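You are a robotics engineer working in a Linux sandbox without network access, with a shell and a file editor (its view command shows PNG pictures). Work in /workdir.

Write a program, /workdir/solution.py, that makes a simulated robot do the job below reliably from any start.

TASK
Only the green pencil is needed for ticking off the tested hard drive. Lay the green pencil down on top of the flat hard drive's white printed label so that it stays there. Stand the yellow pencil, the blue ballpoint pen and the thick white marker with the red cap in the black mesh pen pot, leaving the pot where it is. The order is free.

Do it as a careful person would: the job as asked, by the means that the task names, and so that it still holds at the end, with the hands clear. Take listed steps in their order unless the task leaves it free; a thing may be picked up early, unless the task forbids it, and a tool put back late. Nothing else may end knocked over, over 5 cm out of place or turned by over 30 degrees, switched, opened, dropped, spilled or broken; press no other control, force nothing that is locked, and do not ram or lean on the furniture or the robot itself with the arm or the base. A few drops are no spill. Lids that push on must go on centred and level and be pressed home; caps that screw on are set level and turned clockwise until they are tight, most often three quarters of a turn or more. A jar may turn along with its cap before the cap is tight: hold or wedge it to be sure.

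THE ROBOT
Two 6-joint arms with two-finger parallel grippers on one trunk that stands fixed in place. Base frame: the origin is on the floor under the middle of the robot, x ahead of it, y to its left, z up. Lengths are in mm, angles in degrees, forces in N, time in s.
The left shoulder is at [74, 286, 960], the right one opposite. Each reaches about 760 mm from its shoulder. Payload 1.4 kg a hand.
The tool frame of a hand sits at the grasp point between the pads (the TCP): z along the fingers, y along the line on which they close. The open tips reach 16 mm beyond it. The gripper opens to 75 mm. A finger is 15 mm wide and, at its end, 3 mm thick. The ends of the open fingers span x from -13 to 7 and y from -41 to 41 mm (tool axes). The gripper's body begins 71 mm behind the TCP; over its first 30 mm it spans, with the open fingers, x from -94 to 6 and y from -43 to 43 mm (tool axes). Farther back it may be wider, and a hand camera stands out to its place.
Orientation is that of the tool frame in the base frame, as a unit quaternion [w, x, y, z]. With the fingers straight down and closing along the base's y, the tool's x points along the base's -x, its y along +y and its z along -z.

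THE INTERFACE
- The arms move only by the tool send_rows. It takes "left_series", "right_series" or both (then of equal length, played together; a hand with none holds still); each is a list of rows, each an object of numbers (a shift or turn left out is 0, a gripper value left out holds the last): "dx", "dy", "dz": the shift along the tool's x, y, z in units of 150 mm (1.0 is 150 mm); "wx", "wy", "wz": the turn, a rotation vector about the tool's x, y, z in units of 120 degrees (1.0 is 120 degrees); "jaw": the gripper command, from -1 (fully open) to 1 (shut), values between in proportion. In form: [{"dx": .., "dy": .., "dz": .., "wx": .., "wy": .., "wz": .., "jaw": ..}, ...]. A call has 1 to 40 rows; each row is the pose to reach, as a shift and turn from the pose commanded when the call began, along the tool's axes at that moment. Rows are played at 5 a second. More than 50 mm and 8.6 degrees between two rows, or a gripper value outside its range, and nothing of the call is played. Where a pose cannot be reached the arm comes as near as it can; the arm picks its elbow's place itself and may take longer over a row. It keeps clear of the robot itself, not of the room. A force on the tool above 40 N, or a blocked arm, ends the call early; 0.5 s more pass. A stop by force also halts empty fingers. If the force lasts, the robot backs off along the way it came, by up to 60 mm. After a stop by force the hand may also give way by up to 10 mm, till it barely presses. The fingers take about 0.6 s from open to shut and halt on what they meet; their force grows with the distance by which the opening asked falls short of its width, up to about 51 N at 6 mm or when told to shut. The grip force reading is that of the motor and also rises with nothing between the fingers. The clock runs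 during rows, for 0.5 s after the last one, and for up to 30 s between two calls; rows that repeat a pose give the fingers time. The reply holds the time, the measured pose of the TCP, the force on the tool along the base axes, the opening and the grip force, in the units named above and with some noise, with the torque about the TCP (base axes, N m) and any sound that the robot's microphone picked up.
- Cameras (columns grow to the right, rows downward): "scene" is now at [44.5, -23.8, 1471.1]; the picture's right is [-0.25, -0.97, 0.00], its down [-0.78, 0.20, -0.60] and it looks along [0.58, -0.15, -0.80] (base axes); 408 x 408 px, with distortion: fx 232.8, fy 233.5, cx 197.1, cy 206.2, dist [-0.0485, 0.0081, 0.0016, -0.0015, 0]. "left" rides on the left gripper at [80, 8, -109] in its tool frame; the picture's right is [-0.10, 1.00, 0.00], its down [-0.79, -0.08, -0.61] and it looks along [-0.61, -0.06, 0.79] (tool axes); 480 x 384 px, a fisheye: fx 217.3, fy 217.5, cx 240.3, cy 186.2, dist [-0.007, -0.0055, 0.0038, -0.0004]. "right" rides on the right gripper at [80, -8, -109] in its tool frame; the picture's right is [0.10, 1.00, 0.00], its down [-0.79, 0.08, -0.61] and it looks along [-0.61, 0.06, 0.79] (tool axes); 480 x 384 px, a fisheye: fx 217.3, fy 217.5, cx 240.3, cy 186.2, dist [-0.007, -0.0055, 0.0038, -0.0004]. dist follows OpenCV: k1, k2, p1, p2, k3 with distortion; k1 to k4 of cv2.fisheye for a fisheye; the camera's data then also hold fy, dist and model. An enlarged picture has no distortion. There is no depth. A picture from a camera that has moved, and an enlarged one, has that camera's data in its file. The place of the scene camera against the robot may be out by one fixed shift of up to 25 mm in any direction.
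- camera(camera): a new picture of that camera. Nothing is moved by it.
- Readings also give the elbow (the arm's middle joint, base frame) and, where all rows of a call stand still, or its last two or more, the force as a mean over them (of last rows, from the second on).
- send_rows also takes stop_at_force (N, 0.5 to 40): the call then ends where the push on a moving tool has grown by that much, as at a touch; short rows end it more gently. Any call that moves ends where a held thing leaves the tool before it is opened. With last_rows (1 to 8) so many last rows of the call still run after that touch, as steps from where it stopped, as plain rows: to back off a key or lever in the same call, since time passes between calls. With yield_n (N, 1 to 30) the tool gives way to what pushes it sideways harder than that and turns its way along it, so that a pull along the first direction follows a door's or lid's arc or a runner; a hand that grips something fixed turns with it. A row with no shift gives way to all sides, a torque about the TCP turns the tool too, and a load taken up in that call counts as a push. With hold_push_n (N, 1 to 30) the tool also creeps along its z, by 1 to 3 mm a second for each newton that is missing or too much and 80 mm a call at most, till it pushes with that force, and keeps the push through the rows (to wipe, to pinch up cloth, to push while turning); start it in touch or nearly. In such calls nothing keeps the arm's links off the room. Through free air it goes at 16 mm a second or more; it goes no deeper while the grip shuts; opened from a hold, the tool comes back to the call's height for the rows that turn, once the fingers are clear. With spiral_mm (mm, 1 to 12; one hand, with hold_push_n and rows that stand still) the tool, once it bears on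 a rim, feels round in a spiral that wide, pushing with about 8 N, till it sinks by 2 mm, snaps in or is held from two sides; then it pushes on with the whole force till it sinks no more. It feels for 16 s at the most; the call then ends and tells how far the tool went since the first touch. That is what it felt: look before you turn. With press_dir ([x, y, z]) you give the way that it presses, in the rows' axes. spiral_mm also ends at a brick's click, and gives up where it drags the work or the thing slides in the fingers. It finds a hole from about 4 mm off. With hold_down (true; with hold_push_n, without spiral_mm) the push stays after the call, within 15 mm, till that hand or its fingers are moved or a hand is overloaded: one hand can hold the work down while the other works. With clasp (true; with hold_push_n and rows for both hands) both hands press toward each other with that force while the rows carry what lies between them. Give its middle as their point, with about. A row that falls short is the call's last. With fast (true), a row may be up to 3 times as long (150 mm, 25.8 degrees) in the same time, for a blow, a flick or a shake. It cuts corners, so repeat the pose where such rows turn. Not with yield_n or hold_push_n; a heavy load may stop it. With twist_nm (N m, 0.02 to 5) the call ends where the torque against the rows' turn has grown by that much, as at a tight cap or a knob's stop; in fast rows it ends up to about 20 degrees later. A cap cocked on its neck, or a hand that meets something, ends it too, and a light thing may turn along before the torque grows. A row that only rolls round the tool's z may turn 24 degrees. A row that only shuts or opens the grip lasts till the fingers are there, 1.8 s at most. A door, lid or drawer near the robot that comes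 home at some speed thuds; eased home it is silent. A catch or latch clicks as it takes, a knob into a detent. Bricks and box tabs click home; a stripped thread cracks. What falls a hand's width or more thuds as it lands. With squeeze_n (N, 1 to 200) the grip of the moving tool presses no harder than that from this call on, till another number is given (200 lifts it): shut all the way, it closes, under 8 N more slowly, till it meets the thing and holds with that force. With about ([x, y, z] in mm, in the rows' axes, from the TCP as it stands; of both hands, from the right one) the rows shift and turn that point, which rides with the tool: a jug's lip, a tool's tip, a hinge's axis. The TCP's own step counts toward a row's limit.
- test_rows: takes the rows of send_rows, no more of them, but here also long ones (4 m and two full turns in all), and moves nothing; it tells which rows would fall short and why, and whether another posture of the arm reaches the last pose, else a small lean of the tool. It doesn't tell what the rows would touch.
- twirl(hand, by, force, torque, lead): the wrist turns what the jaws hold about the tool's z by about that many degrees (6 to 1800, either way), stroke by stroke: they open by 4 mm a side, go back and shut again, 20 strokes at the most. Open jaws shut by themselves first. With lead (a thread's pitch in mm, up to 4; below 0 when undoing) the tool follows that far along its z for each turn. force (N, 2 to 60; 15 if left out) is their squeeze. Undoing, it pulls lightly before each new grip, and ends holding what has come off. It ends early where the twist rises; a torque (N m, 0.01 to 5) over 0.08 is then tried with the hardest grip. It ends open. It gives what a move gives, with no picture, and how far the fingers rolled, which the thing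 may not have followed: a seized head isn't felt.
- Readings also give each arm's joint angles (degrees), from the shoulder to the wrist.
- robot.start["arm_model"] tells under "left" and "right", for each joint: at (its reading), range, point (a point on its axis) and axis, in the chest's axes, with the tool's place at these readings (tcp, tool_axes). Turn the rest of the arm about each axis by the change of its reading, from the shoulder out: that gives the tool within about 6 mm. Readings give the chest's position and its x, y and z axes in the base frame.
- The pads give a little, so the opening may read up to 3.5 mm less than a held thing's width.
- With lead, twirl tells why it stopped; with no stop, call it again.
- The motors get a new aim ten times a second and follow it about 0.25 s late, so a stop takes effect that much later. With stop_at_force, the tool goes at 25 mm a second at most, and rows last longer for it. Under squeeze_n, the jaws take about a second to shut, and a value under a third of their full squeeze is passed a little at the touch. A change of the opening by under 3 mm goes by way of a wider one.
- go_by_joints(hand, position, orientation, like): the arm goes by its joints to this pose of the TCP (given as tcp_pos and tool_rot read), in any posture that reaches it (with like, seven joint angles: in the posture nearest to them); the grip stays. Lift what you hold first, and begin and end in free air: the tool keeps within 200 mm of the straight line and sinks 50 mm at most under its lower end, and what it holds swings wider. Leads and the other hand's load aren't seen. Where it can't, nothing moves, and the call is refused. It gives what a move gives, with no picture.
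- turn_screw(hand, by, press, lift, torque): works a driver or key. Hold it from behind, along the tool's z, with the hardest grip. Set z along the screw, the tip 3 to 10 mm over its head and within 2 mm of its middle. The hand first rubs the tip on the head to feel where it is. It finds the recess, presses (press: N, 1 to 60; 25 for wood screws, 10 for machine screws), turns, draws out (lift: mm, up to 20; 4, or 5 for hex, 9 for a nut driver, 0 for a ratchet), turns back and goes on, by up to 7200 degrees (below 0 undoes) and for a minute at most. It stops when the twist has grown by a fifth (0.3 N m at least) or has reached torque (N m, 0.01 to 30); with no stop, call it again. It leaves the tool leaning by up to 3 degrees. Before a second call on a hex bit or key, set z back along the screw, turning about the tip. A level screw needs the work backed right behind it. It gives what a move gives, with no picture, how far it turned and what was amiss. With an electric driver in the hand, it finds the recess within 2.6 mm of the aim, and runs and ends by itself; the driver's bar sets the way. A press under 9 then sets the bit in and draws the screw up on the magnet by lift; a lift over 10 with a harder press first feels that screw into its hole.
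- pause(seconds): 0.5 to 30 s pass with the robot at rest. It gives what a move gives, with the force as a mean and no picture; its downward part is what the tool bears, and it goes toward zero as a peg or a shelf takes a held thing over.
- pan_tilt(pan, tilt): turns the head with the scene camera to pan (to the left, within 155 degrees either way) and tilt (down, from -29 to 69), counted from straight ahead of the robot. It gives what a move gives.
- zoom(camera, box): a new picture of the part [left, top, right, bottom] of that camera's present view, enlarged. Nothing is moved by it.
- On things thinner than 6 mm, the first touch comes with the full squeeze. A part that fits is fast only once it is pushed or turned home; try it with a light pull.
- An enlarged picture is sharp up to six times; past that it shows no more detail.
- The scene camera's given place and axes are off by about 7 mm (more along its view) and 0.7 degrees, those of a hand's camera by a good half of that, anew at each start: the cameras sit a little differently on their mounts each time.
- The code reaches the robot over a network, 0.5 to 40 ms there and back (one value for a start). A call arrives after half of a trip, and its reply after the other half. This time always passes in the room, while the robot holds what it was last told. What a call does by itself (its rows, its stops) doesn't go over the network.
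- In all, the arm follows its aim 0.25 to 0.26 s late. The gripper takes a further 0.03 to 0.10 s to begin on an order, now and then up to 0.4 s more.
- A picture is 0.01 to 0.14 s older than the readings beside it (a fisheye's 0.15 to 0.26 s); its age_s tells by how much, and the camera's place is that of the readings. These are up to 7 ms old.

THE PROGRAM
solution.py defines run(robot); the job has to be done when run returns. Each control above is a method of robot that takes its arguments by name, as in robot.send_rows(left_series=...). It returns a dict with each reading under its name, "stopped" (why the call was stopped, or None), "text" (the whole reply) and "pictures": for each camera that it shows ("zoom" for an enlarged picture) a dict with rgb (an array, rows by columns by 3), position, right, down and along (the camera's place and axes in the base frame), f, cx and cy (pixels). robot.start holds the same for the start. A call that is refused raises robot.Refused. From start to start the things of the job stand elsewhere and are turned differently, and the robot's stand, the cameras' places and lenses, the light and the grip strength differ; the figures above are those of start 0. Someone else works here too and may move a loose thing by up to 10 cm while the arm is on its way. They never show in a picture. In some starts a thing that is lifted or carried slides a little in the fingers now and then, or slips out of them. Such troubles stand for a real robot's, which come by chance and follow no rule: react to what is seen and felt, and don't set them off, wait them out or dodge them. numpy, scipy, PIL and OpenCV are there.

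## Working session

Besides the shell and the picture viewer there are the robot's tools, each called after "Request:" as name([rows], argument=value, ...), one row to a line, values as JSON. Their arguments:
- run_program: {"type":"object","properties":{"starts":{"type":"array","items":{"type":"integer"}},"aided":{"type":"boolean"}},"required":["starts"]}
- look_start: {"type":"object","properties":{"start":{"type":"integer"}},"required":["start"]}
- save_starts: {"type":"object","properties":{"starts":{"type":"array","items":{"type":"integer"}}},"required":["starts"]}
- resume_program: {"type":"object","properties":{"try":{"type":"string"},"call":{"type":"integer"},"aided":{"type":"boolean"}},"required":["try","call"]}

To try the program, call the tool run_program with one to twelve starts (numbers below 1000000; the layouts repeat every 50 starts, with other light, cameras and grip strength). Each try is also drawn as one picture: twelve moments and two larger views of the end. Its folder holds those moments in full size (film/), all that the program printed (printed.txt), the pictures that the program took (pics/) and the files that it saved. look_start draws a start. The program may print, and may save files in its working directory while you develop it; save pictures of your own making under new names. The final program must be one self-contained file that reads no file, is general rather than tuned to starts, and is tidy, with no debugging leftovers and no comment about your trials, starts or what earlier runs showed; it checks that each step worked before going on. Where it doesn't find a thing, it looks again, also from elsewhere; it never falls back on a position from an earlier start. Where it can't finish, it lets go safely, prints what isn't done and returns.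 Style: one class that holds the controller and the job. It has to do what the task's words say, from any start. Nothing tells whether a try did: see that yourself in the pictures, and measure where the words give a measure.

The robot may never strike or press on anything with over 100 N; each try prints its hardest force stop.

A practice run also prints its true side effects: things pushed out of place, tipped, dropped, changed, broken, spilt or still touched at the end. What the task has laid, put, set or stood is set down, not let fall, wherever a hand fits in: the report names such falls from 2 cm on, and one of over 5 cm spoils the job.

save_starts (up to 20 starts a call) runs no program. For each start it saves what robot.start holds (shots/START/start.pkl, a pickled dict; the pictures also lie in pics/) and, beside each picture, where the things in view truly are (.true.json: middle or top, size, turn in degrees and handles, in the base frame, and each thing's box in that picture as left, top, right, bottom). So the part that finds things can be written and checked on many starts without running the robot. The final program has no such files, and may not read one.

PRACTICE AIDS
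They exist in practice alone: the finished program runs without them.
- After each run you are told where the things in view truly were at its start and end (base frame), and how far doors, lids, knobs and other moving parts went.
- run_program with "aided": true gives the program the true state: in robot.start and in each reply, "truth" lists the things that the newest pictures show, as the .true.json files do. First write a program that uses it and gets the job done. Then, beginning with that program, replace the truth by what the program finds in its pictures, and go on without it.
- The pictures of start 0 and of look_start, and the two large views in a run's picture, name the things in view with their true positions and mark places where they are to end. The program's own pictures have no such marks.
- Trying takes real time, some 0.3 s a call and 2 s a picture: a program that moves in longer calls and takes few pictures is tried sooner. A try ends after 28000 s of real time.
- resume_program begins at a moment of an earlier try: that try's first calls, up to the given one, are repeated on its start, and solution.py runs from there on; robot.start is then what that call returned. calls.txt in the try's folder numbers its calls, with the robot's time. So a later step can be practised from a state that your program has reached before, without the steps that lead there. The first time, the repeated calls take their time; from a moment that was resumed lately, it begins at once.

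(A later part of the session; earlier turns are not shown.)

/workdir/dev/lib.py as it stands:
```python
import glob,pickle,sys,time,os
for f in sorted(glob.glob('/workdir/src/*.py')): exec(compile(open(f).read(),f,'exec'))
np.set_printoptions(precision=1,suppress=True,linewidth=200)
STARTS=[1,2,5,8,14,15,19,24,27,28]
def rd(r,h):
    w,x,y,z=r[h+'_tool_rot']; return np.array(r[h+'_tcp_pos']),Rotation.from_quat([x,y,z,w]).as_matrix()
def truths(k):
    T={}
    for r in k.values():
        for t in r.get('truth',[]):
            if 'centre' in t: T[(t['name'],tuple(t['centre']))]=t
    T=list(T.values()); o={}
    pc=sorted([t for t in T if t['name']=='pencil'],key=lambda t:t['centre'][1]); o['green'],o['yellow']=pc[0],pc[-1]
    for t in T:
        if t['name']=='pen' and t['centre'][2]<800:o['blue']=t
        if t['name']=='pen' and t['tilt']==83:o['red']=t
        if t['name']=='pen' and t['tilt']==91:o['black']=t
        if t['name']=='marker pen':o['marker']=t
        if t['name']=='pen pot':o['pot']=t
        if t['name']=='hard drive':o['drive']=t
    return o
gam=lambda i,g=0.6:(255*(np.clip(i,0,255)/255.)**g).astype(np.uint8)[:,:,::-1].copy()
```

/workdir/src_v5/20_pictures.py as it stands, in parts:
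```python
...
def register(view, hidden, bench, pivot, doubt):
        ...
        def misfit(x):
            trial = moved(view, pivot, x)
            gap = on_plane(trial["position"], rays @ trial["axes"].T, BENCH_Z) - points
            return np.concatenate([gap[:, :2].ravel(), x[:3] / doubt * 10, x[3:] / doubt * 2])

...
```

```bash
cd /workdir && cat src/30_things.py | sed -n '1,330p'
```

```text
# ---------------------------------------------------------------- finding things
# A pen's pose is (centre, direction); the direction points to its tip or cap.


def edge_field(grey):
    """The run of the edges in an image, as (cos, sin) of twice their angle, fading where they are weak."""
    across, down = (cv2.Sobel(blur(grey, 0.7), cv2.CV_32F, *order) / 8 for order in ((1, 0), (0, 1)))
    return np.dstack([down ** 2 - across ** 2, -2 * across * down]) / (across ** 2 + down ** 2 + 4e-4)[..., None]


def doubled(v):
    v = unit(v)
    return np.stack([v[..., 0] ** 2 - v[..., 1] ** 2, 2 * v[..., 0] * v[..., 1]], -1)


def colours(view):
    """How much each pixel shows of each colour that the things have, from 0 to 1."""
    if "colours" not in view:
        rgb = blur(view["rgb"].astype(np.float32), 0.6)
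        lit = rgb[rgb.max(-1) > 6]
        cast = np.median(lit / lit.mean(-1, keepdims=True), axis=0) ** 0.6
        dark = min(np.percentile(lit.mean(-1), 35), 70)
        r, g, b = np.moveaxis(rgb / cast, -1, 0)
        low, high = np.minimum(np.minimum(r, g), b), np.maximum(np.maximum(r, g), b)

        def share(excess, start, full, of=np.maximum(high, blur(high, 3))):
            return np.clip((excess / (of + 15) - start) / (full - start), 0, 1)

        maps = dict(red=share(r - np.maximum(g, b) - (g - b).clip(0), 0.08, 0.38),
                    yellow=share(np.minimum(r, g) - b - (g - r).clip(0), 0.18, 0.45),
                    green=share(g - np.maximum(r, b), 0.06, 0.28, high), blue=share(b - np.maximum(r, g), 0.09, 0.28),
                    white=np.clip((low - 1.8 * dark) / (dark + 20), 0, 1) * (1 - share(high - low, 0.2, 0.32)),
                    light=np.clip((high - 1.4 * dark) / (1.5 * dark + 15), 0, 1), vivid=share(high - low, 0.2, 0.4),
                    dark=blur(log_grey(view), 1.2) * -4, outline=edge_field(log_grey(view)))
        view["colours"] = {name: image.astype(np.float32) for name, image in maps.items()}
    return view["colours"]


def part_scores(view, kind, centres, directions, spacing=2.0, parts=None):
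    """For each pose of a pen and each of its parts, how well the part stands out there (1 at best)."""
    pen, maps = PENS[kind], colours(view)
    sideways = unit(np.cross(directions, centres - view["position"]))[..., None, :]
    scores = []
    for start, end, radius, colour, _ in parts or pen["parts"]:
        count = max(2, round((end - start) / spacing))
        beyond = np.arange(spacing / 2, 6, spacing)
        along = start + (np.arange(count) + 0.5) * (end - start) / count
        stations = np.concatenate([along, start - beyond, end + beyond]) - pen["length"] / 2
        axis = centres[..., None, :] + stations[:, None] * directions[..., None, :]
        middle = project(view, axis)
        side = project(view, axis + sideways) - middle

        def strips(name, offsets):
            return np.stack([sample(maps[name], middle + offset * side) for offset in offsets])

        if colour == "outline":
            run = doubled(middle[..., count - 1:count, :] - middle[..., :1, :])
            scores.append((strips(colour, (-radius, radius)) * run).sum(-1).mean(0)[..., :count].mean(-1))
            continue
        inner = strips(colour, np.array([-0.65, 0, 0.65]) * radius)
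        if colour == "dark":
            ridge = inner.mean(0) - strips(colour, (-radius - 2.5, radius + 2.5)).max(0)
            scores.append(ridge.clip(0, 1)[..., :count].mean(-1))
            continue
        if colour not in ("white", "light"):
            glare = strips("white", np.array([-0.65, 0, 0.65]) * radius)
            inner = np.maximum(inner, glare * np.maximum(inner.max(0), 0.25 * (colour == "green")))
        inner, outer = inner.mean(0), strips(colour, (-radius - 3, radius + 3)).mean(0)
        spill = inner[..., count:].sum(-1) * spacing / (end - start) * (0.6 if colour != "light" else 0)
        scores.append((inner - outer)[..., :count].mean(-1) - spill)
    return np.stack(scores, -1)


def pen_score(views, kind, centres, directions, spacing=2.0):
    weights = [part[4] for part in PENS[kind]["parts"]]
    return sum(part_scores(view, kind, centres, directions, spacing) @ weights for view in views) / len(views)


def climb(score, start, steps, rounds=6):
    """Pattern search for the greatest score(rows of parameters), with shrinking steps."""
    best, steps = np.array(start, float), np.array(steps, float)
    pattern = np.stack(combinations(*[(0, -1, 1)] * len(best)), -1)
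    for _ in range(rounds):
        for _ in range(6):
            values = score(best + pattern * steps)
            best = best + pattern[values.argmax()] * steps
            if values.argmax() == 0:
                break
        steps = steps * 0.6
    return best, values.max()


def settle_lying_pen(view, kind, centre, heading):
    """The best fit of a lying pen near a guess: a dict of centre, direction, score and the parts' scores."""
    def place(x):
        return centre + x[..., :1] * level(heading) + x[..., 1:2] * level(heading + 90), level(heading + x[..., 2])

    x, score = climb(lambda x: pen_score([view], kind, *place(x)), np.zeros(3), [2, 1, 1.2])
    return dict(centre=place(x)[0], direction=place(x)[1], score=score, parts=part_scores(view, kind, *place(x)))


def find_lying_pen(view, kind, farthest):
    """The pen as it lies on the bench, up to a greatest x; or None."""
    pen = PENS[kind]
    start, end, _, colour, _ = pen["parts"][0]
    image = colours(view)[colour]
    seeds = map_points(BENCH_Z + pen["radius"], 2).reshape(-1, 3)
    seeds = seeds[(sample(image, project(view, seeds)) > 0.3) & (seeds[:, 0] < farthest)]
    if len(seeds) == 0:
        return None
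    flanks = [sum(sample(image, project(view, seeds + side * (pen["radius"] + 4) * level(angle))) for side in (-1, 1))
              for angle in (0, 45, 90, 135)]
    ridge = sample(image, project(view, seeds)) - np.min(flanks, 0) / 2
    seeds = seeds[np.argsort(-ridge)[:3000:2]]
    angles = np.arange(0, 360, 4.0)
    centres = seeds[:, None] + level(angles) * (pen["length"] - start - end) / 2
    scores = pen_score([view], kind, centres, np.broadcast_to(level(angles), centres.shape), spacing=11.0)
    fits = []
    for _ in range(5):
        i, j = np.unravel_index(scores.argmax(), scores.shape)
        scores[(np.linalg.norm(centres - centres[i, j], axis=-1) < 25) & (level(angles) @ level(angles[j]) > 0)] = -1
        fits.append(settle_lying_pen(view, kind, centres[i, j], angles[j]))
    fits = [fit for fit in fits if fit["score"] > 0.45 and fit["parts"][1:].max() > 0.15]
    return max(fits, key=lambda fit: fit["score"], default=None)


def pencil_scale(view, pencil):
    """How long the pencil's painted part looks, as a share of its true length."""
    ends = []
    for station, inward in zip(PENCIL_PAINT, (1, -1)):
        along = station - PENS["green"]["length"] / 2 + inward * np.arange(-5, 12, 0.1)
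        across = np.cross(UP, pencil["direction"]) * np.linspace(-1.5, 1.5, 5)[:, None, None]
        strip = pencil["centre"] + 3.3 * UP + along[:, None] * pencil["direction"] + across
        profile = sample(view["rgb"], project(view, strip)).mean(0)
        gap = np.linalg.norm(profile - profile[-50:].mean(0), axis=-1)
        rise = (gap[:-20] - gap[20:]) / (gap[20:] + 40)
        near = slice(max(rise[:90].argmax() - 5, 0), rise[:90].argmax() + 25)
        slope = (-np.gradient(gap))[near].clip(0) ** 2
        ends.append(slope @ along[near] / (slope.sum() + 1e-9))
    return (ends[1] - ends[0]) / (PENCIL_PAINT[1] - PENCIL_PAINT[0])


def map_scale(view):
    """How large the top view shows things, by the pencils."""
    pencils = [find_lying_pen(view, kind, find_front_edge(view)[0] + WORK_DEPTH) for kind in ("yellow", "green")]
    scales = np.clip([pencil_scale(view, pencil) for pencil in pencils if pencil is not None], 0.95, 1.05)
    return (scales.sum() + 0.3) / (len(scales) + 0.3)


def find_pot(views):
    """The pot's middle on the bench and how well its two rings show there (1 at best)."""
    total = 0.0
    offsets = np.stack(np.meshgrid(np.arange(-44, 45.0), np.arange(-44, 45.0)), -1)
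    for radius, height in POT_RINGS:
        points = map_points(height)
        band = np.exp(-0.5 * ((np.linalg.norm(offsets, axis=-1) - radius) / 1.2) ** 2)
        kernel = -doubled(offsets) * (band / band.sum())[..., None]
        for view in views:
            field = edge_field(sample(log_grey(view), project(view, points))) * in_picture(view, points)[..., None]
            total = total + sum(cv2.filter2D(field[..., k], -1, kernel[..., k]) for k in (0, 1)) / (2 * len(views))
    points = map_points(BENCH_Z)
    i, j = np.unravel_index(total[1:-1, 1:-1].argmax(), np.subtract(total.shape, 2))
    shift = [peak_offset(total[i:i + 3, j + 1]), peak_offset(total[i + 1, j:j + 3]), 0]
    return points[i + 1, j + 1] + np.clip(shift, -1, 1), total[i + 1, j + 1]


def aimed_at_pot(view, pot):
    """A list of the view, turned so that it shows the pot right in its place; empty if it shows it elsewhere."""
    seen, score = find_pot([view])
    heading = bearing(pot - view["position"])
    beyond, aside = level(heading + np.array([0, 90])) @ (seen - pot)
    if score < 0.33 or abs(aside) > 4 or not -5 < beyond < 7.5:
        return []
    return [moved(view, view["position"], np.array([0, 0, heading - bearing(seen - view["position"]), 0, 0, 0]))]


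def label_score(view, centres, headings):
    """How well the drive's label fits at each pose: evenly light inside, and darker just outside each of its sides."""
    def brightness(places):
        points = (centres[..., None, None, :] + places[..., :1] * level(headings)[..., None, None, :]
                  + places[..., 1:] * level(headings + 90)[..., None, None, :])
        return sample(view["rgb"], project(view, points)).min(-1).astype(np.float32)

    def along_sides(depths):
        return brightness(np.concatenate([sides * LABEL_SIZE / 2 - depth * np.trunc(sides) for depth in depths], 1))

    steps = np.linspace(-0.85, 0.85, 12)
    sides = np.array([[np.roll([sign, step], axis) for step in steps] for axis in (0, 1) for sign in (-1, 1)])
    face = brightness(np.stack(combinations(steps, steps), -1)[None] * LABEL_SIZE / 2)
    white = np.percentile(face, 75, axis=-1, keepdims=True) + 5

    def shade(values):
        return (np.abs(values / white - 1) / 0.3 - 0.15).clip(0, 1).mean(-1)

    contrast = shade(along_sides((-1.5, -4))) - shade(along_sides((1.5, 4)))
    return (contrast.mean(-1) + contrast.min(-1)) / 2 - shade(face)[..., 0]


def settle_label(view, centre, heading):
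    """The best fit of the label near a guess: a dict of centre, heading of its long side and score."""
    x, score = climb(lambda x: label_score(view, x[..., :3] * [1, 1, 0] + DRIVE_TOP * UP, x[..., 2]),
                     [centre[0], centre[1], heading], [2, 2, 3])
    return dict(centre=np.array([x[0], x[1], DRIVE_TOP]), heading=x[2], score=score)


def find_label(view):
    """The label on the hard drive, or None."""
    points = map_points(DRIVE_TOP, 2)
    white = sample(colours(view)["white"], project(view, points))
    patches = blur(white, 10) - blur(white, 30)
    fits = []
    for i, j in np.argwhere((patches == ndimage.maximum_filter(patches, 15)) & (patches > 0.15)):
        x, y, headings = combinations(np.arange(-15, 16, 3), np.arange(-15, 16, 3), np.arange(0, 180, 6))
        centres = points[i, j] + np.stack([x, y, 0 * x], -1)
        best = label_score(view, centres, headings).argmax()
        fits.append(settle_label(view, centres[best], headings[best]))
    return max([fit for fit in fits if fit["score"] > 0.4], key=lambda fit: fit["score"], default=None)


def on_label(label, point):
    """A point's place along and across the label, from its middle."""
    return level(label["heading"] + np.array([0, 90])) @ (point - label["centre"])


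def drive_points(label, height):
    along, across = combinations(*[np.linspace(-size / 2, size / 2, 16) for size in DRIVE_SIZE])
    offsets = np.stack([along, across], 1) @ level(label["heading"] + np.array([0, 90]))
    return label["centre"] * [1, 1, 0] + offsets + height * UP


def shows_label(view, label):
    """Whether a view, in which the label may be partly hidden, shows it in the same place."""
    seen = settle_label(view, label["centre"], label["heading"])
    white = sample(colours(view)["white"], project(view, drive_points(label, DRIVE_TOP))).mean()
    return white > 0.2 and np.linalg.norm(seen["centre"] - label["centre"]) < 8


def pen_axis(kind, pen, spacing=4.0):
    half = PENS[kind]["length"] / 2
    return pen["centre"] + np.linspace(-half, half, round(2 * half / spacing))[:, None] * pen["direction"]


def standing_pose(kind, pot, foot, top):
    """Centre and way up of a pen in the pot, from its offsets (x, y) on the floor and at the height of the rim."""
    foot = pot + np.insert(foot, 2, POT_FLOOR - BENCH_Z, -1)
    up = unit(pot + np.insert(top, 2, POT_RIM - BENCH_Z, -1) - foot)
    return foot + up * PENS[kind]["length"] / 2, up


def crowding(kind, centres, directions, taken):
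    """How deep a pen would reach into the pens in taken."""
    others = cKDTree(np.concatenate([pen_axis(*item) for item in taken.items()] + [np.zeros((1, 3))]))
    line = centres[..., None, :] + np.linspace(-60, 60, 5)[:, None] * directions[..., None, :]
    return (PENS[kind]["radius"] + 5 - others.query(line)[0]).clip(0).mean(-1)


def find_standing_pen(views, kind, pot, taken):
    """The best fit of a pen that stands in the pot, apart from the pens in taken: centre, direction and score."""
    room = POT_INSIDE - PENS[kind]["radius"] + 1

    def score(x, sign, spacing):
        centres, ups = standing_pose(kind, pot, x[..., :2], x[..., 2:])
        foot, top = np.linalg.norm(x[..., :2], axis=-1), np.linalg.norm(x[..., 2:], axis=-1)
        misplaced = crowding(kind, centres, ups, taken) + (foot - room - 2).clip(0) + (top - room).clip(0)
        return pen_score(views, kind, centres, sign * ups, spacing) - 0.05 * misplaced + 0.001 * top

    disc = np.stack(combinations(np.arange(-32, 33, 8), np.arange(-32, 33, 8)), -1)
    disc = disc[np.linalg.norm(disc, axis=1) <= room + 1]
    radius, angle = combinations(np.array([0.3, 0.6, 0.8, 0.98]) * room, np.arange(0, 360, 9))
    tops = radius[:, None] * level(angle)[:, :2]
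    starts = np.hstack([np.repeat(disc, len(tops), 0), np.tile(tops, (len(disc), 1))])
    fits = []
    for sign in (-1, 1):
        start = starts[score(starts, sign, 10.0).argmax()]
        x, value = climb(lambda x: score(x, sign, 4.0), start, [4, 4, 2, 2], rounds=4)
        centre, up = standing_pose(kind, pot, x[:2], x[2:])
        fits.append(dict(centre=centre, direction=sign * up, score=value))
    return max(fits, key=lambda fit: fit["score"])


def find_leaning_pen(views, kind, pot, taken):
    """The same for a pen that hardly shows: it is sought only leaning on the rim, and rather far from the others."""
    angle, foot, top = combinations(np.arange(0, 360, 2), (16, 20, 24), (31, 33))
    out = level(angle)[:, :2]
    centres, ups = standing_pose(kind, pot, foot[:, None] * out, top[:, None] * out)
    scores = pen_score(views, kind, centres, -ups)
    company = sum(np.exp(-np.linalg.norm(centres - pen["centre"], axis=1) / 30) for pen in taken.values())
    best = (scores - 0.5 * company).argmax()
    return dict(centre=centres[best], direction=-ups[best], score=scores[best])


def find_held_pen(views, kind, pen, grip, axes):
    """The best fit of a pen near where it is taken to be, if it may have shifted or swung about the grip; None unless
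    it shows there from two sides. Its outline counts too, as its colours fade against a light background."""
    across = np.cross(pen["direction"], axes[:, 1])
    outline = [(12, PENS[kind]["length"] - 16, PENS[kind]["radius"], "outline", 1.0)]

    def place(x):
        spin = turn(x[..., 3:4] * axes[:, 1] + x[..., 4:5] * across)
        shift = x[..., :3] @ np.stack([pen["direction"], axes[:, 1], across])
        return grip + shift + apply(spin, pen["centre"] - grip), apply(spin, pen["direction"])

    def shown(x, spacing):
        return np.array([0.65 * pen_score([view], kind, *place(x), spacing)
                         + 0.35 * part_scores(view, kind, *place(x), spacing, outline)[..., 0] for view in views])

    def score(x, spacing):
        return shown(x, spacing).mean(0) - ((x / [150, 130, 130, 300, 40]) ** 2).sum(-1)

    shifts = np.arange(-28, 29, 4)
    starts = np.stack(combinations([0], shifts, shifts, np.arange(-48, 49, 4), [-4, 0, 4]), -1)
    scores, fits = score(starts, 14.0), []
    for _ in range(3):
        start = starts[scores.argmax()]
        scores[np.abs(starts - start).max(1) < 9] = -1
        fits.append(climb(lambda x: score(x, 4.0), start, [6, 2, 2, 1.5, 1.5], rounds=5))
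    x, value = max(fits, key=lambda fit: fit[1])
    if parallax([view for view, clear in zip(views, shown(x, 4.0) > 0.36) if clear], grip) < 0.4:
        return None
    return dict(centre=place(x)[0], direction=place(x)[1], score=value)


def find_front_edge(view):
    """The bench's front edge, as x at y = 0 and its slope: the farthest long straight line before the things."""
    rise = np.abs(np.gradient(blur(sample(log_grey(view), project(view, map_points(BENCH_Z))), 1.0), axis=0))
    x, slope = np.meshgrid(np.arange(300, 500.0), np.linspace(-0.06, 0.06, 41), indexing="ij")
    y = np.arange(-420, 421, 10.0)
    rows = x[..., None] + slope[..., None] * y - MAP_CORNER[0]
```

```bash
cd /workdir && sed -i 's/trial = moved(view, pivot, x)/shifted = moved(view, pivot, x)/; s/gap = on_plane(trial\["position"\], rays @ trial\["axes"\].T, BENCH_Z)/gap = on_plane(shifted["position"], rays @ shifted["axes"].T, BENCH_Z)/' src/20_pictures.py && grep -n "shifted" src/20_pictures.py && dev/mk.sh final && tail -5 solution.py && md5sum solution.py
```

```text
164:            shifted = moved(view, pivot, x)
165:            gap = on_plane(shifted["position"], rays @ shifted["axes"].T, BENCH_Z) - points
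1510 solution.py
        print("Not done: " + ", ".join(PENS[kind]["name"] for kind in self.undone()) if self.undone() else "Done.")


def run(robot):
    PenTidier(robot).work()
ce2f274f373a245240d29f72d84734b3  solution.py
```

Request:
run_program(starts=[30,31,32,33,34,35,36,37,38,39])

```text
start 30: the program ran to its end; ended at 554 s after 379 calls; force stops 0; side effects: none; picture: runs/030_start30/film.png
truly, at the start (base frame, mm): pencil middle [620.0, -59.0, 764.0], turned -99.0 degrees; hard drive middle [644.0, -246.0, 764.0], turned -59.0 degrees; pencil middle [529.0, 218.0, 764.0], turned -29.0 degrees; pot of pens top [612.0, 100.0, 764.0], turned 77.0 degrees; pen middle [537.0, 20.0, 765.0], turned 88.0 degrees; marker pen middle [629.0, 334.0, 769.0], turned 157.0 degrees; pen middle [585.0, 92.0, 835.0], turned 13.0 degrees; pen pot middle [612.0, 100.0, 809.0], turned 77.0 degrees; pen middle [639.0, 110.0, 835.0], turned -163.0 degrees; laptop fan wheel middle [549.0, -655.0, 785.0], turned to 0.0 degrees (shut 0.0, open 360.0)
truly, at the end (base frame, mm): pencil middle [644.0, -252.0, 772.0], turned 137.0 degrees; hard drive middle [644.0, -246.0, 764.0], turned -59.0 degrees; pencil middle [635.0, 78.0, 850.0], turned 134.0 degrees; pen middle [606.0, 78.0, 832.0], turned 75.0 degrees; marker pen middle [610.0, 119.0, 831.0], turned -82.0 degrees; battery lock slider middle [509.0, -631.0, 791.0], slid to 0.0 (shut 0.0, open 3.0); laptop fan wheel middle [549.0, -655.0, 785.0], turned to 0.0 degrees (shut 0.0, open 360.0)
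truly, parts that move: laptop fan wheel turns from 0 (shut) to 360 (open) degrees: 0 at the start, 0 to 0 on the way, 0 at the end; battery lock slider slides from 0 (shut) to 3 (open) mm: 0 at the start, 0 to 0 on the way, 0 at the end; memory test key slides from 0 (shut) to 2 (open) mm: -0 at the start, -0 to -0 on the way, -0 at the end; second contact spring slides from 0 (shut) to 2 (open) mm: -0 at the start, -0 to -0 on the way, -0 at the end; first contact spring slides from 0 (shut) to 2 (open) mm: -0 at the start, -0 to -0 on the way, -0 at the end; brass wool slides from 0 (shut) to 11 (open) mm: -0 at the start, -0 to -0 on the way, -0 at the end; clone key slides from 0 (shut) to 2 (open) mm: -0 at the start, -0 to -0 on the way, -0 at the end; drive dock switch turns from -12 (shut) to 12 (open) degrees: -12 at the start, -12 to -12 on the way, -12 at the end
Done.

start 31: the program ran to its end; ended at 533 s after 357 calls; force stops 0; side effects: none; picture: runs/030_start31/film.png
truly, at the start (base frame, mm): pencil middle [518.0, -351.0, 764.0], turned -154.0 degrees; hard drive middle [625.0, -228.0, 764.0], turned -134.0 degrees; pencil middle [419.0, -61.0, 764.0], turned -93.0 degrees; pot of pens top [662.0, -65.0, 764.0], turned 76.0 degrees; pen middle [485.0, -214.0, 765.0], turned 29.0 degrees; marker pen middle [589.0, 123.0, 769.0], turned -4.0 degrees; pen middle [635.0, -72.0, 835.0], turned 11.0 degrees; laptop fan wheel middle [499.0, -704.0, 785.0], turned to 0.0 degrees (shut 0.0, open 360.0); pen pot middle [662.0, -65.0, 809.0], turned 76.0 degrees; pen middle [689.0, -56.0, 835.0], turned -165.0 degrees
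truly, at the end (base frame, mm): pencil middle [621.0, -231.0, 772.0], turned -150.0 degrees; hard drive middle [624.0, -228.0, 764.0], turned -134.0 degrees; pencil middle [654.0, -96.0, 849.0], turned 61.0 degrees; pot of pens top [662.0, -65.0, 764.0], turned 76.0 degrees; pen middle [679.0, -82.0, 833.0], turned 131.0 degrees; marker pen middle [660.0, -45.0, 831.0], turned -57.0 degrees
truly, parts that move: laptop fan wheel turns from 0 (shut) to 360 (open) degrees: 0 at the start, 0 to 0 on the way, 0 at the end; first contact spring slides from 0 (shut) to 2 (open) mm: -0 at the start, -0 to -0 on the way, -0 at the end; memory test key slides from 0 (shut) to 2 (open) mm: -0 at the start, -0 to -0 on the way, -0 at the end; second contact spring slides from 0 (shut) to 2 (open) mm: -0 at the start, -0 to -0 on the way, -0 at the end; brass wool slides from 0 (shut) to 11 (open) mm: -0 at the start, -0 to -0 on the way, -0 at the end; drive dock switch turns from -12 (shut) to 12 (open) degrees: -12 at the start, -12 to -12 on the way, -12 at the end; clone key slides from 0 (shut) to 2 (open) mm: -0 at the start, -0 to -0 on the way, -0 at the end; first control key slides from 0 (shut) to 3 (open) mm: -0 at the start, -0 to -0 on the way, -0 at the end
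Done.

start 32: the program ran to its end; ended at 579 s after 394 calls; force stops 0; side effects: none; picture: runs/030_start32/film.png
truly, at the start (base frame, mm): pencil middle [501.0, -83.0, 764.0], turned -76.0 degrees; hard drive middle [661.0, -227.0, 764.0], turned 86.0 degrees; pencil middle [504.0, 211.0, 764.0], turned 140.0 degrees; pot of pens top [670.0, 71.0, 764.0], turned -169.0 degrees; pen middle [592.0, -91.0, 765.0], turned 89.0 degrees; marker pen middle [599.0, 368.0, 769.0], turned -52.0 degrees; laptop fan wheel middle [549.0, -605.0, 785.0], turned to 0.0 degrees (shut 0.0, open 360.0); pen middle [650.0, 92.0, 835.0], turned -49.0 degrees; pen pot middle [670.0, 71.0, 809.0], turned -169.0 degrees; pen middle [688.0, 49.0, 835.0], turned 127.0 degrees; memory module middle [543.0, -740.0, 782.0], turned -96.0 degrees; memory module middle [553.0, -741.0, 786.0], turned -96.0 degrees
truly, at the end (base frame, mm): pencil middle [661.0, -223.0, 772.0], turned -139.0 degrees; hard drive middle [661.0, -227.0, 764.0], turned 86.0 degrees; pencil middle [701.0, 70.0, 849.0], turned 178.0 degrees; pot of pens top [670.0, 71.0, 764.0], turned -169.0 degrees; pen middle [684.0, 90.0, 833.0], turned -128.0 degrees; marker pen middle [662.0, 51.0, 831.0], turned 13.0 degrees; battery lock slider middle [509.0, -581.0, 791.0], slid to 0.0 (shut 0.0, open 3.0); laptop fan wheel middle [549.0, -605.0, 785.0], turned to 0.0 degrees (shut 0.0, open 360.0); solder reel middle [688.0, -518.0, 793.0], turned -90.0 degrees
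truly, parts that move: laptop fan wheel turns from 0 (shut) to 360 (open) degrees: 0 at the start, 0 to 0 on the way, 0 at the end; battery lock slider slides from 0 (shut) to 3 (open) mm: 0 at the start, 0 to 0 on the way, 0 at the end; caddy screw turns from 0 (shut) to 720 (open) degrees: 0 at the start, 0 to 0 on the way, 0 at the end; memory test key slides from 0 (shut) to 2 (open) mm: -0 at the start, -0 to -0 on the way, -0 at the end; first contact spring slides from 0 (shut) to 2 (open) mm: -0 at the start, -0 to -0 on the way, -0 at the end; drive dock switch turns from -12 (shut) to 12 (open) degrees: -12 at the start, -12 to -12 on the way, -12 at the end; clone key slides from 0 (shut) to 2 (open) mm: -0 at the start, -0 to -0 on the way, -0 at the end; second contact spring slides from 0 (shut) to 2 (open) mm: -0 at the start, -0 to -0 on the way, -0 at the end
Trying again: the right hand has lost the blue ballpoint pen
Done.

start 33: the program ran to its end; ended at 589 s after 424 calls; force stops 0; side effects: none; picture: runs/030_start33/film.png
truly, at the start (base frame, mm): pencil middle [495.0, -69.0, 764.0], turned 47.0 degrees; hard drive middle [608.0, -233.0, 764.0], turned -107.0 degrees; pencil middle [512.0, 181.0, 764.0], turned -158.0 degrees; pot of pens top [687.0, 132.0, 764.0], turned 106.0 degrees; pen middle [663.0, 24.0, 765.0], turned 169.0 degrees; marker pen middle [528.0, 381.0, 769.0], turned -9.0 degrees; pen middle [667.0, 112.0, 835.0], turned 42.0 degrees; pen pot middle [687.0, 132.0, 809.0], turned 106.0 degrees; pen middle [706.0, 153.0, 835.0], turned -134.0 degrees
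truly, at the end (base frame, mm): pencil middle [603.0, -238.0, 772.0], turned 50.0 degrees; hard drive middle [608.0, -233.0, 764.0], turned -107.0 degrees; pencil middle [718.0, 125.0, 850.0], turned 174.0 degrees; pot of pens top [687.0, 132.0, 764.0], turned 106.0 degrees; pen middle [692.0, 127.0, 822.0], turned 102.0 degrees; marker pen middle [674.0, 139.0, 832.0], turned -104.0 degrees; battery lock slider middle [509.0, -581.0, 791.0], slid to 0.0 (shut 0.0, open 3.0); laptop fan wheel middle [549.0, -605.0, 785.0], turned to 0.0 degrees (shut 0.0, open 360.0)
truly, parts that move: laptop fan wheel turns from 0 (shut) to 360 (open) degrees: 0 at the start, 0 to 0 on the way, 0 at the end; battery lock slider slides from 0 (shut) to 3 (open) mm: 0 at the start, 0 to 0 on the way, 0 at the end; memory test key slides from 0 (shut) to 2 (open) mm: -0 at the start, -0 to -0 on the way, -0 at the end; brass wool slides from 0 (shut) to 11 (open) mm: -0 at the start, -0 to -0 on the way, -0 at the end; drive dock switch turns from -12 (shut) to 12 (open) degrees: -12 at the start, -12 to -12 on the way, -12 at the end; clone key slides from 0 (shut) to 2 (open) mm: -0 at the start, -0 to -0 on the way, -0 at the end; first contact spring slides from 0 (shut) to 2 (open) mm: -0 at the start, -0 to -0 on the way, -0 at the end; second contact spring slides from 0 (shut) to 2 (open) mm: -0 at the start, -0 to -0 on the way, -0 at the end
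Done.

start 34: the program ran to its end; ended at 549 s after 431 calls; force stops 0; side effects: none; picture: runs/030_start34/film.png
truly, at the start (base frame, mm): pencil middle [480.0, -293.0, 764.0], turned -77.0 degrees; hard drive middle [673.0, -145.0, 764.0], turned -80.0 degrees; pencil middle [473.0, -7.0, 764.0], turned 79.0 degrees; pot of pens top [576.0, 105.0, 764.0], turned 82.0 degrees; pen middle [607.0, -15.0, 765.0], turned 129.0 degrees; marker pen middle [579.0, 310.0, 769.0], turned 106.0 degrees; pen middle [550.0, 95.0, 835.0], turned 18.0 degrees; pen pot middle [576.0, 105.0, 809.0], turned 82.0 degrees; pen middle [602.0, 117.0, 835.0], turned -158.0 degrees; laptop fan wheel middle [549.0, -655.0, 785.0], turned to 0.0 degrees (shut 0.0, open 360.0)
truly, at the end (base frame, mm): pencil middle [672.0, -150.0, 772.0], turned 4.0 degrees; hard drive middle [672.0, -145.0, 764.0], turned -80.0 degrees; pencil middle [595.0, 80.0, 849.0], turned 119.0 degrees; pot of pens top [576.0, 105.0, 764.0], turned 82.0 degrees; pen middle [607.0, -15.0, 765.0], turned 129.0 degrees; marker pen middle [568.0, 124.0, 831.0], turned -72.0 degrees; battery lock slider middle [509.0, -631.0, 791.0], slid to 0.0 (shut 0.0, open 3.0); laptop fan wheel middle [549.0, -655.0, 785.0], turned to 0.0 degrees (shut 0.0, open 360.0)
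truly, parts that move: laptop fan wheel turns from 0 (shut) to 360 (open) degrees: 0 at the start, 0 to 0 on the way, 0 at the end; battery lock slider slides from 0 (shut) to 3 (open) mm: 0 at the start, 0 to 0 on the way, 0 at the end; memory test key slides from 0 (shut) to 2 (open) mm: -0 at the start, -0 to -0 on the way, -0 at the end; second contact spring slides from 0 (shut) to 2 (open) mm: -0 at the start, -0 to -0 on the way, -0 at the end; first contact spring slides from 0 (shut) to 2 (open) mm: -0 at the start, -0 to -0 on the way, -0 at the end; first control key slides from 0 (shut) to 3 (open) mm: -0 at the start, -0 to -0 on the way, -0 at the end; brass wool slides from 0 (shut) to 11 (open) mm: -0 at the start, -0 to -0 on the way, -0 at the end
Trying again: no way to reach the blue ballpoint pen
Trying again: no way to reach the blue ballpoint pen
Trying again: no way to reach the blue ballpoint pen
Trying again: no way to reach the blue ballpoint pen
Trying again: no way to reach the blue ballpoint pen
Trying again: the left hand has missed the yellow pencil
Trying again: no way to reach the blue ballpoint pen
Trying again: no way to reach the blue ballpoint pen
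Trying again: no way to reach the blue ballpoint pen
Trying again: no way to reach the blue ballpoint pen
Trying again: no way to reach the blue ballpoint pen
Not done: blue ballpoint pen

start 35: the program ran to its end; ended at 499 s after 323 calls; force stops 0; side effects: none; picture: runs/030_start35/film.png
truly, at the start (base frame, mm): pencil middle [417.0, -159.0, 764.0], turned -41.0 degrees; hard drive middle [576.0, -173.0, 764.0], turned 95.0 degrees; pencil middle [396.0, 104.0, 764.0], turned 120.0 degrees; pot of pens top [567.0, 116.0, 764.0], turned 76.0 degrees; pen middle [527.0, -22.0, 765.0], turned -140.0 degrees; marker pen middle [471.0, 334.0, 769.0], turned -143.0 degrees; pen middle [540.0, 109.0, 835.0], turned 12.0 degrees; pen middle [594.0, 125.0, 835.0], turned -164.0 degrees; pen pot middle [567.0, 116.0, 809.0], turned 76.0 degrees; memory module middle [646.0, 262.0, 765.0], turned -90.0 degrees; rechargeable cell middle [666.0, -36.0, 767.0], turned -82.0 degrees; antistatic tray middle [665.0, 260.0, 767.0], turned -90.0 degrees; rechargeable cell middle [678.0, -69.0, 767.0], turned -113.0 degrees; memory module middle [684.0, 256.0, 765.0], turned -90.0 degrees; dust brush middle [624.0, -341.0, 765.0], turned 90.0 degrees; green circuit board middle [666.0, 398.0, 765.0], turned -71.0 degrees
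truly, at the end (base frame, mm): pencil middle [570.0, -168.0, 772.0], turned -99.0 degrees; hard drive middle [576.0, -173.0, 764.0], turned 95.0 degrees; pencil middle [588.0, 92.0, 850.0], turned 125.0 degrees; pot of pens top [567.0, 116.0, 764.0], turned 76.0 degrees; pen middle [563.0, 94.0, 832.0], turned 67.0 degrees; marker pen middle [567.0, 134.0, 831.0], turned -79.0 degrees; battery lock slider middle [409.0, -581.0, 791.0], slid to 0.0 (shut 0.0, open 3.0); caddy screw middle [542.0, -582.0, 790.0], turned to 0.0 degrees (shut 0.0, open 720.0); solder reel middle [588.0, -518.0, 793.0], turned -90.0 degrees; laptop fan wheel middle [449.0, -604.0, 785.0], turned to 0.0 degrees (shut 0.0, open 360.0); cleaning swab middle [635.0, 512.0, 763.0], turned -87.0 degrees; caddy screw middle [605.0, -589.0, 790.0], turned to 0.0 degrees (shut 0.0, open 720.0); flux remover beaker middle [735.0, 502.0, 823.0], turned -90.0 degrees; green circuit board middle [666.0, 398.0, 765.0], turned -71.0 degrees; drive caddy middle [567.0, -644.0, 785.0], turned -96.0 degrees; card reader middle [626.0, -540.0, 764.0], turned 77.0 degrees
truly, parts that move: battery lock slider slides from 0 (shut) to 3 (open) mm: 0 at the start, 0 to 0 on the way, 0 at the end; laptop fan wheel turns from 0 (shut) to 360 (open) degrees: 0 at the start, 0 to 0 on the way, 0 at the end; alt key slides from 0 (shut) to 3 (open) mm: -0 at the start, -0 to -0 on the way, -0 at the end; menu key slides from 0 (shut) to 3 (open) mm: -0 at the start, -0 to -0 on the way, -0 at the end; caddy screw turns from 0 (shut) to 720 (open) degrees: 0 at the start, 0 to 0 on the way, 0 at the end; caddy screw turns from 0 (shut) to 720 (open) degrees: 0 at the start, 0 to 0 on the way, 0 at the end; memory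 test key slides from 0 (shut) to 2 (open) mm: -0 at the start, -0 to -0 on the way, -0 at the end; first contact spring slides from 0 (shut) to 2 (open) mm: -0 at the start, -0 to -0 on the way, -0 at the end
Done.

start 36: the program ran to its end; ended at 555 s after 351 calls; force stops 0; side effects: none; picture: runs/030_start36/film.png
truly, at the start (base frame, mm): pencil middle [482.0, -231.0, 764.0], turned -60.0 degrees; hard drive middle [631.0, -207.0, 764.0], turned -79.0 degrees; pencil middle [405.0, 29.0, 764.0], turned -89.0 degrees; pot of pens top [599.0, 171.0, 764.0], turned -20.0 degrees; pen middle [539.0, -27.0, 765.0], turned -58.0 degrees; marker pen middle [540.0, 261.0, 769.0], turned 2.0 degrees; pen middle [595.0, 199.0, 835.0], turned -84.0 degrees; pen middle [605.0, 143.0, 835.0], turned 100.0 degrees; pen pot middle [599.0, 171.0, 809.0], turned -20.0 degrees; laptop fan wheel middle [499.0, -654.0, 785.0], turned to 0.0 degrees (shut 0.0, open 360.0); solder reel middle [638.0, -568.0, 793.0], turned -90.0 degrees
truly, at the end (base frame, mm): pencil middle [628.0, -211.0, 772.0], turned 72.0 degrees; hard drive middle [630.0, -207.0, 764.0], turned -79.0 degrees; pencil middle [573.0, 187.0, 849.0], turned -27.0 degrees; pot of pens top [599.0, 171.0, 764.0], turned -20.0 degrees; pen middle [619.0, 178.0, 832.0], turned -144.0 degrees; marker pen middle [581.0, 167.0, 831.0], turned -19.0 degrees; battery lock slider middle [459.0, -631.0, 791.0], slid to 0.0 (shut 0.0, open 3.0); solder reel middle [638.0, -568.0, 793.0], turned -90.0 degrees; caddy screw middle [592.0, -632.0, 790.0], turned to 0.0 degrees (shut 0.0, open 720.0); laptop fan wheel middle [499.0, -654.0, 785.0], turned to 0.0 degrees (shut 0.0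, open 360.0); dust brush middle [674.0, -392.0, 765.0], turned 90.0 degrees; pen middle [595.0, 199.0, 835.0], turned -84.0 degrees
truly, parts that move: laptop fan wheel turns from 0 (shut) to 360 (open) degrees: 0 at the start, 0 to 0 on the way, 0 at the end; battery lock slider slides from 0 (shut) to 3 (open) mm: 0 at the start, 0 to 0 on the way, 0 at the end; caddy screw turns from 0 (shut) to 720 (open) degrees: 0 at the start, 0 to 0 on the way, 0 at the end; caddy screw turns from 0 (shut) to 720 (open) degrees: 0 at the start, 0 to 0 on the way, 0 at the end; caddy screw turns from 0 (shut) to 720 (open) degrees: 0 at the start, 0 to 0 on the way, 0 at the end; second contact spring slides from 0 (shut) to 2 (open) mm: -0 at the start, -0 to -0 on the way, -0 at the end; brass wool slides from 0 (shut) to 11 (open) mm: -0 at the start, -0 to -0 on the way, -0 at the end; memory test key slides from 0 (shut) to 2 (open) mm: -0 at the start, -0 to -0 on the way, -0 at the end
Done.

start 37: the program ran to its end; ended at 487 s after 333 calls; force stops 0; side effects: none; picture: runs/030_start37/film.png
truly, at the start (base frame, mm): pencil middle [444.0, -206.0, 764.0], turned 46.0 degrees; hard drive middle [620.0, -170.0, 764.0], turned 95.0 degrees; pencil middle [448.0, 22.0, 764.0], turned -113.0 degrees; pot of pens top [641.0, 73.0, 764.0], turned 153.0 degrees; pen middle [581.0, -54.0, 765.0], turned -167.0 degrees; marker pen middle [582.0, 271.0, 769.0], turned 104.0 degrees; laptop fan wheel middle [499.0, -654.0, 785.0], turned to 0.0 degrees (shut 0.0, open 360.0); memory module middle [493.0, -790.0, 782.0], turned -96.0 degrees; solder reel middle [638.0, -568.0, 793.0], turned -90.0 degrees; memory module middle [503.0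, -791.0, 786.0], turned -96.0 degrees; drive caddy middle [616.0, -694.0, 785.0], turned -96.0 degrees; pen middle [638.0, 101.0, 835.0], turned -87.0 degrees; laptop lid middle [534.0, -784.0, 764.0], turned to -0.0 degrees (shut 0.0, open 130.0); pen middle [642.0, 45.0, 835.0], turned 89.0 degrees; laptop middle [533.0, -784.0, 780.0], turned -96.0 degrees; pen pot middle [641.0, 73.0, 809.0], turned 153.0 degrees
truly, at the end (base frame, mm): pencil middle [620.0, -165.0, 772.0], turned 43.0 degrees; hard drive middle [620.0, -170.0, 764.0], turned 95.0 degrees; pencil middle [624.0, 100.0, 849.0], turned -47.0 degrees; pen middle [664.0, 81.0, 833.0], turned -164.0 degrees; marker pen middle [621.0, 71.0, 831.0], turned -44.0 degrees; battery lock slider middle [459.0, -631.0, 791.0], slid to 0.0 (shut 0.0, open 3.0); solder reel middle [638.0, -568.0, 793.0], turned -90.0 degrees; caddy screw middle [592.0, -632.0, 790.0], turned to 0.0 degrees (shut 0.0, open 720.0); laptop fan wheel middle [499.0, -654.0, 785.0], turned to 0.0 degrees (shut 0.0, open 360.0); dust brush middle [674.0, -392.0, 765.0], turned 90.0 degrees
truly, parts that move: laptop fan wheel turns from 0 (shut) to 360 (open) degrees: 0 at the start, 0 to 0 on the way, 0 at the end; laptop lid turns from 0 (shut) to 130 (open) degrees: -0 at the start, -0 to -0 on the way, -0 at the end; space key slides from 0 (shut) to 3 (open) mm: -0 at the start, -0 to -0 on the way, -0 at the end; battery lock slider slides from 0 (shut) to 3 (open) mm: 0 at the start, 0 to 0 on the way, 0 at the end; caddy screw turns from 0 (shut) to 720 (open) degrees: 0 at the start, 0 to 0 on the way, 0 at the end; memory test key slides from 0 (shut) to 2 (open) mm: -0 at the start, -0 to -0 on the way, -0 at the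 end; brass wool slides from 0 (shut) to 11 (open) mm: -0 at the start, -0 to -0 on the way, -0 at the end; second contact spring slides from 0 (shut) to 2 (open) mm: -0 at the start, -0 to -0 on the way, -0 at the end
Done.

start 38: the program ran to its end; ended at 504 s after 330 calls; force stops 0; side effects: none; picture: runs/030_start38/film.png
truly, at the start (base frame, mm): pencil middle [515.0, -206.0, 764.0], turned 106.0 degrees; hard drive middle [615.0, -201.0, 764.0], turned 74.0 degrees; pencil middle [453.0, 66.0, 764.0], turned 89.0 degrees; pot of pens top [597.0, 161.0, 764.0], turned -11.0 degrees; pen middle [645.0, 71.0, 765.0], turned -173.0 degrees; marker pen middle [447.0, 373.0, 769.0], turned 71.0 degrees; pen middle [588.0, 188.0, 835.0], turned -75.0 degrees; pen middle [608.0, 134.0, 835.0], turned 109.0 degrees; laptop fan wheel middle [499.0, -604.0, 785.0], turned to 0.0 degrees (shut 0.0, open 360.0); pen pot middle [597.0, 161.0, 809.0], turned -11.0 degrees; memory module middle [494.0, -740.0, 782.0], turned -96.0 degrees; solder reel middle [638.0, -518.0, 793.0], turned -90.0 degrees; memory module middle [504.0, -741.0, 786.0], turned -96.0 degrees; drive caddy middle [617.0, -644.0, 785.0], turned -96.0 degrees; laptop lid middle [534.0, -734.0, 764.0], turned to -0.0 degrees (shut 0.0, open 130.0); laptop middle [533.0, -734.0, 780.0], turned -96.0 degrees
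truly, at the end (base frame, mm): pencil middle [611.0, -194.0, 772.0], turned -107.0 degrees; hard drive middle [615.0, -201.0, 764.0], turned 73.0 degrees; pencil middle [628.0, 158.0, 850.0], turned -10.0 degrees; pot of pens top [597.0, 161.0, 764.0], turned -11.0 degrees; pen middle [600.0, 166.0, 822.0], turned -130.0 degrees; marker pen middle [581.0, 164.0, 831.0], turned 38.0 degrees; battery lock slider middle [459.0, -581.0, 791.0], slid to 0.0 (shut 0.0, open 3.0); laptop fan wheel middle [499.0, -604.0, 785.0], turned to 0.0 degrees (shut 0.0, open 360.0); caddy screw middle [592.0, -582.0, 790.0], turned to 0.0 degrees (shut 0.0, open 720.0); solder reel middle [638.0, -518.0, 793.0], turned -90.0 degrees; drive caddy middle [617.0, -644.0, 785.0], turned -96.0 degrees; dust brush middle [674.0, -341.0, 765.0], turned 90.0 degrees; space key middle [711.0, -533.0, 776.0], slid to -0.0 (shut 0.0, open 3.0); pen middle [589.0, 188.0, 835.0], turned -75.0 degrees; caddy screw middle [579.0, -699.0, 790.0], turned to 0.0 degrees (shut 0.0, open 720.0)
truly, parts that move: laptop fan wheel turns from 0 (shut) to 360 (open) degrees: 0 at the start, 0 to 0 on the way, 0 at the end; laptop lid turns from 0 (shut) to 130 (open) degrees: -0 at the start, -0 to -0 on the way, -0 at the end; space key slides from 0 (shut) to 3 (open) mm: -0 at the start, -0 to -0 on the way, -0 at the end; first control key slides from 0 (shut) to 3 (open) mm: -0 at the start, -0 to -0 on the way, -0 at the end; alt key slides from 0 (shut) to 3 (open) mm: -0 at the start, -0 to -0 on the way, -0 at the end; menu key slides from 0 (shut) to 3 (open) mm: -0 at the start, -0 to -0 on the way, -0 at the end; battery lock slider slides from 0 (shut) to 3 (open) mm: 0 at the start, 0 to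 0 on the way, 0 at the end; caddy screw turns from 0 (shut) to 720 (open) degrees: 0 at the start, 0 to 0 on the way, 0 at the end
Done.

start 39: the program ran to its end; ended at 577 s after 383 calls; force stops 0; side effects: none; picture: runs/030_start39/film.png
truly, at the start (base frame, mm): pencil middle [477.0, -146.0, 764.0], turned 85.0 degrees; hard drive middle [563.0, -278.0, 764.0], turned 113.0 degrees; pencil middle [489.0, 111.0, 764.0], turned -22.0 degrees; pot of pens top [635.0, 92.0, 764.0], turned 82.0 degrees; pen middle [589.0, -80.0, 765.0], turned 166.0 degrees; marker pen middle [424.0, 291.0, 769.0], turned 81.0 degrees; laptop fan wheel middle [499.0, -654.0, 785.0], turned to 0.0 degrees (shut 0.0, open 360.0); pen middle [609.0, 82.0, 835.0], turned 18.0 degrees; pen pot middle [635.0, 92.0, 809.0], turned 82.0 degrees; pen middle [661.0, 104.0, 835.0], turned -158.0 degrees; memory module middle [493.0, -790.0, 782.0], turned -96.0 degrees; memory module middle [503.0, -791.0, 786.0], turned -96.0 degrees; solder reel middle [638.0, -568.0, 793.0], turned -90.0 degrees; drive caddy middle [616.0, -694.0, 785.0], turned -96.0 degrees; laptop lid middle [534.0, -784.0, 764.0], turned to -0.0 degrees (shut 0.0, open 130.0); laptop middle [533.0, -784.0, 780.0], turned -96.0 degrees
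truly, at the end (base frame, mm): pencil middle [558.0, -276.0, 772.0], turned -67.0 degrees; hard drive middle [563.0, -278.0, 764.0], turned 113.0 degrees; pencil middle [629.0, 65.0, 849.0], turned 52.0 degrees; pot of pens top [636.0, 95.0, 764.0], turned 81.0 degrees; pen middle [637.0, 90.0, 823.0], turned 117.0 degrees; marker pen middle [644.0, 116.0, 831.0], turned -37.0 degrees; battery lock slider middle [459.0, -631.0, 791.0], slid to 0.0 (shut 0.0, open 3.0)
truly, parts that move: laptop fan wheel turns from 0 (shut) to 360 (open) degrees: 0 at the start, 0 to 0 on the way, 0 at the end; laptop lid turns from 0 (shut) to 130 (open) degrees: -0 at the start, -0 to -0 on the way, -0 at the end; battery lock slider slides from 0 (shut) to 3 (open) mm: 0 at the start, 0 to 0 on the way, 0 at the end; memory test key slides from 0 (shut) to 2 (open) mm: -0 at the start, -0 to -0 on the way, -0 at the end; brass wool slides from 0 (shut) to 11 (open) mm: -0 at the start, -0 to -0 on the way, -0 at the end; first control key slides from 0 (shut) to 3 (open) mm: -0 at the start, -0 to -0 on the way, -0 at the end; menu key slides from 0 (shut) to 3 (open) mm: -0 at the start, -0 to -0 on the way, -0 at the end; alt key slides from 0 (shut) to 3 (open) mm: -0 at the start, -0 to -0 on the way, -0 at the end
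Trying again: something is in the way of the left hand
Done.
```

```bash
cd /workdir && ls runs/030_start34 runs/030_start34/pics | head -40; cat dev/t_plan.py; ls dev shots | head -80
```

```text
runs/030_start34:
calls.txt
film
film.png
pics
printed.txt
solution.py

runs/030_start34/pics:
000_left.json
000_left.png
000_right.json
000_right.png
000_scene.json
000_scene.png
005_scene.json
005_scene.png
006_zoom.json
006_zoom.png
007_zoom.json
007_zoom.png
008_zoom.json
008_zoom.png
009_zoom.json
009_zoom.png
010_zoom.json
010_zoom.png
011_zoom.json
011_zoom.png
012_zoom.json
012_zoom.png
013_zoom.json
013_zoom.png
014_zoom.json
014_zoom.png
015_zoom.json
015_zoom.png
016_zoom.json
016_zoom.png
017_zoom.json
exec(open('dev/lib.py').read())
def make(s):
    r=pickle.load(open(f'shots/{s}/start.pkl','rb'))
    import json
    T=truths({i:dict(truth=(lambda j: j if isinstance(j,list) else j.get('things',j.get('truth')))(json.load(open(f)))) for i,f in enumerate(glob.glob(f'shots/{s}/pics/*.true.json'))})
    class R: start=r
    j=PenTidier(R()); j.now=dict(r)
    for h,sg in(('left',1),('right',-1)):
        x,y,z,w=Rotation.from_matrix(tool_axes(np.array(15*sg),np.array(100))).as_quat(); j.now[h+'_tcp_pos']=[470,450*sg,1170]; j.now[h+'_tool_rot']=[w,x,y,z]; j.aim[h]=j.reading(h)
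    j.scene=dict(position=np.array([45,0,1470.])); j.map=1
    j.pot=np.array(T['pot']['centre'])*[1,1,0]+760*UP
    j.lying={k:dict(centre=np.array(T[k]['centre']),direction=level(np.array(T[k]['yaw']))) for k in('marker','blue','yellow','green')}
    for k in('red','black'):
        c=np.array(T[k]['centre']); j.standing[k]=dict(centre=c,direction=-unit(UP+0.12*unit((c-j.pot)*[1,1,0])))
    j.label=dict(centre=np.array(T['drive']['centre'])*[1,1,0]+DRIVE_TOP*UP,heading=T['drive']['yaw'])
    e=min(p['centre'][0] for p in j.lying.values()); j.edge=(340+50*((e-360)//50 if e<460 else 2),0.)
    return j
if __name__=='__main__':
  for s in map(int,sys.argv[1:]):
    j=make(s); o=[]; t0=time.time()
    for kind in('blue','marker','yellow','green'):
        txt=kind[0]+':'
        for it in range(3):
            try: j.tries[kind]+=1; g=j.plan(kind); spots=g['spots']
            except RuntimeError as e: txt+=' FAIL'; break
            h=g['hand']; ob=j.obstacles(h,[kind]); pc,pp=j.best_pick(g,ob); al=np.degrees(np.arcsin(g['direction'][2]*g['end']))
            txt+=f" {h[0]}{g['end']:+d} a{al:.0f} p{pc:.1f}"
            if spots is not None:
                c,pose=j.best_landing(g,*spots,LAYING_ROLLS,ob); j.lying[kind]=dict(centre=pose[0]+pose[1]@g['centre'],direction=pose[1]@g['direction']); txt+=' >>'; continue
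            if kind=='green': txt+=f" l{j.best_landing(g,*j.label_spots(h),LAYING_ROLLS,j.obstacles(h,[kind,'drive']))[0]:.1f}"; break
            c,(p,R),rise=j.best_insertion(g,j.slots_for(kind),ob); up=-g['end']*R@g['direction']; gap=j.clearance(h,p,R,hand_balls(2*PENS[kind]['radius']+6),ob)
            txt+=f" i{c:.1f} gap{gap:.0f} az{bearing(R[:,2]):.0f}"
            sg=distance_to([(cKDTree(pen_axis(k,q,1)),PENS[k]['radius']) for k,q in j.standing.items()],pen_axis(kind,dict(centre=p+R@g['centre'],direction=up))[2:]).min()-PENS[kind]['radius']; txt+=f" s{sg:.0f} l{np.degrees(np.arccos(up[2])):.0f}@{bearing(up):.0f}"
            cen=p+R@g['centre']; foot=cen-up*PENS[kind]['length']/2; out=unit(up*[1,1,0]); top=j.pot+98*UP+out*(37-PENS[kind]['radius']); u=unit(top-foot) if kind!='marker' else UP
            j.standing[kind]=dict(centre=foot+u*PENS[kind]['length']/2,direction=u); del j.lying[kind]; break
        o.append(txt)
    print(s,' | '.join(o),round(time.time()-t0),flush=True)
dev:
base.py
camerr.py
cat.py
exp1.py
exp2.py
exp3.py
exp_release.py
exp_show.py
geo.py
grip.py
heldset.pkl
hooks.py
kin.py
layouts.py
lib.py
maps
maps_of.py
mk.sh
mk_exp.sh
mk_heldset.py
mk_potset.py
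mk_replay.py
mk_viewset.py
mont.py
ortho_t.py
potset.pkl
reg_t.py
rel2.py
rel_true.py
releases.py
replay.py
sets
show_pot.py
show_pot2.py
show_tv.py
survey.pkl
t_black.py
t_black2.py
t_black3.py
t_clutter.py
t_dbg.py
t_held.py
t_ik.py
t_label.py
t_pens.py
t_plan.py
t_plot.py
t_rings.py
t_shown.py
t_strips.py
t_tips.py
t_tips2.py
t_views.py
t_watch.py
touches.py
trace.py

shots:
0
1
10
11
12
13
14
15
16
17
18
19
2
20
21
22
23
24
25
26
27
```

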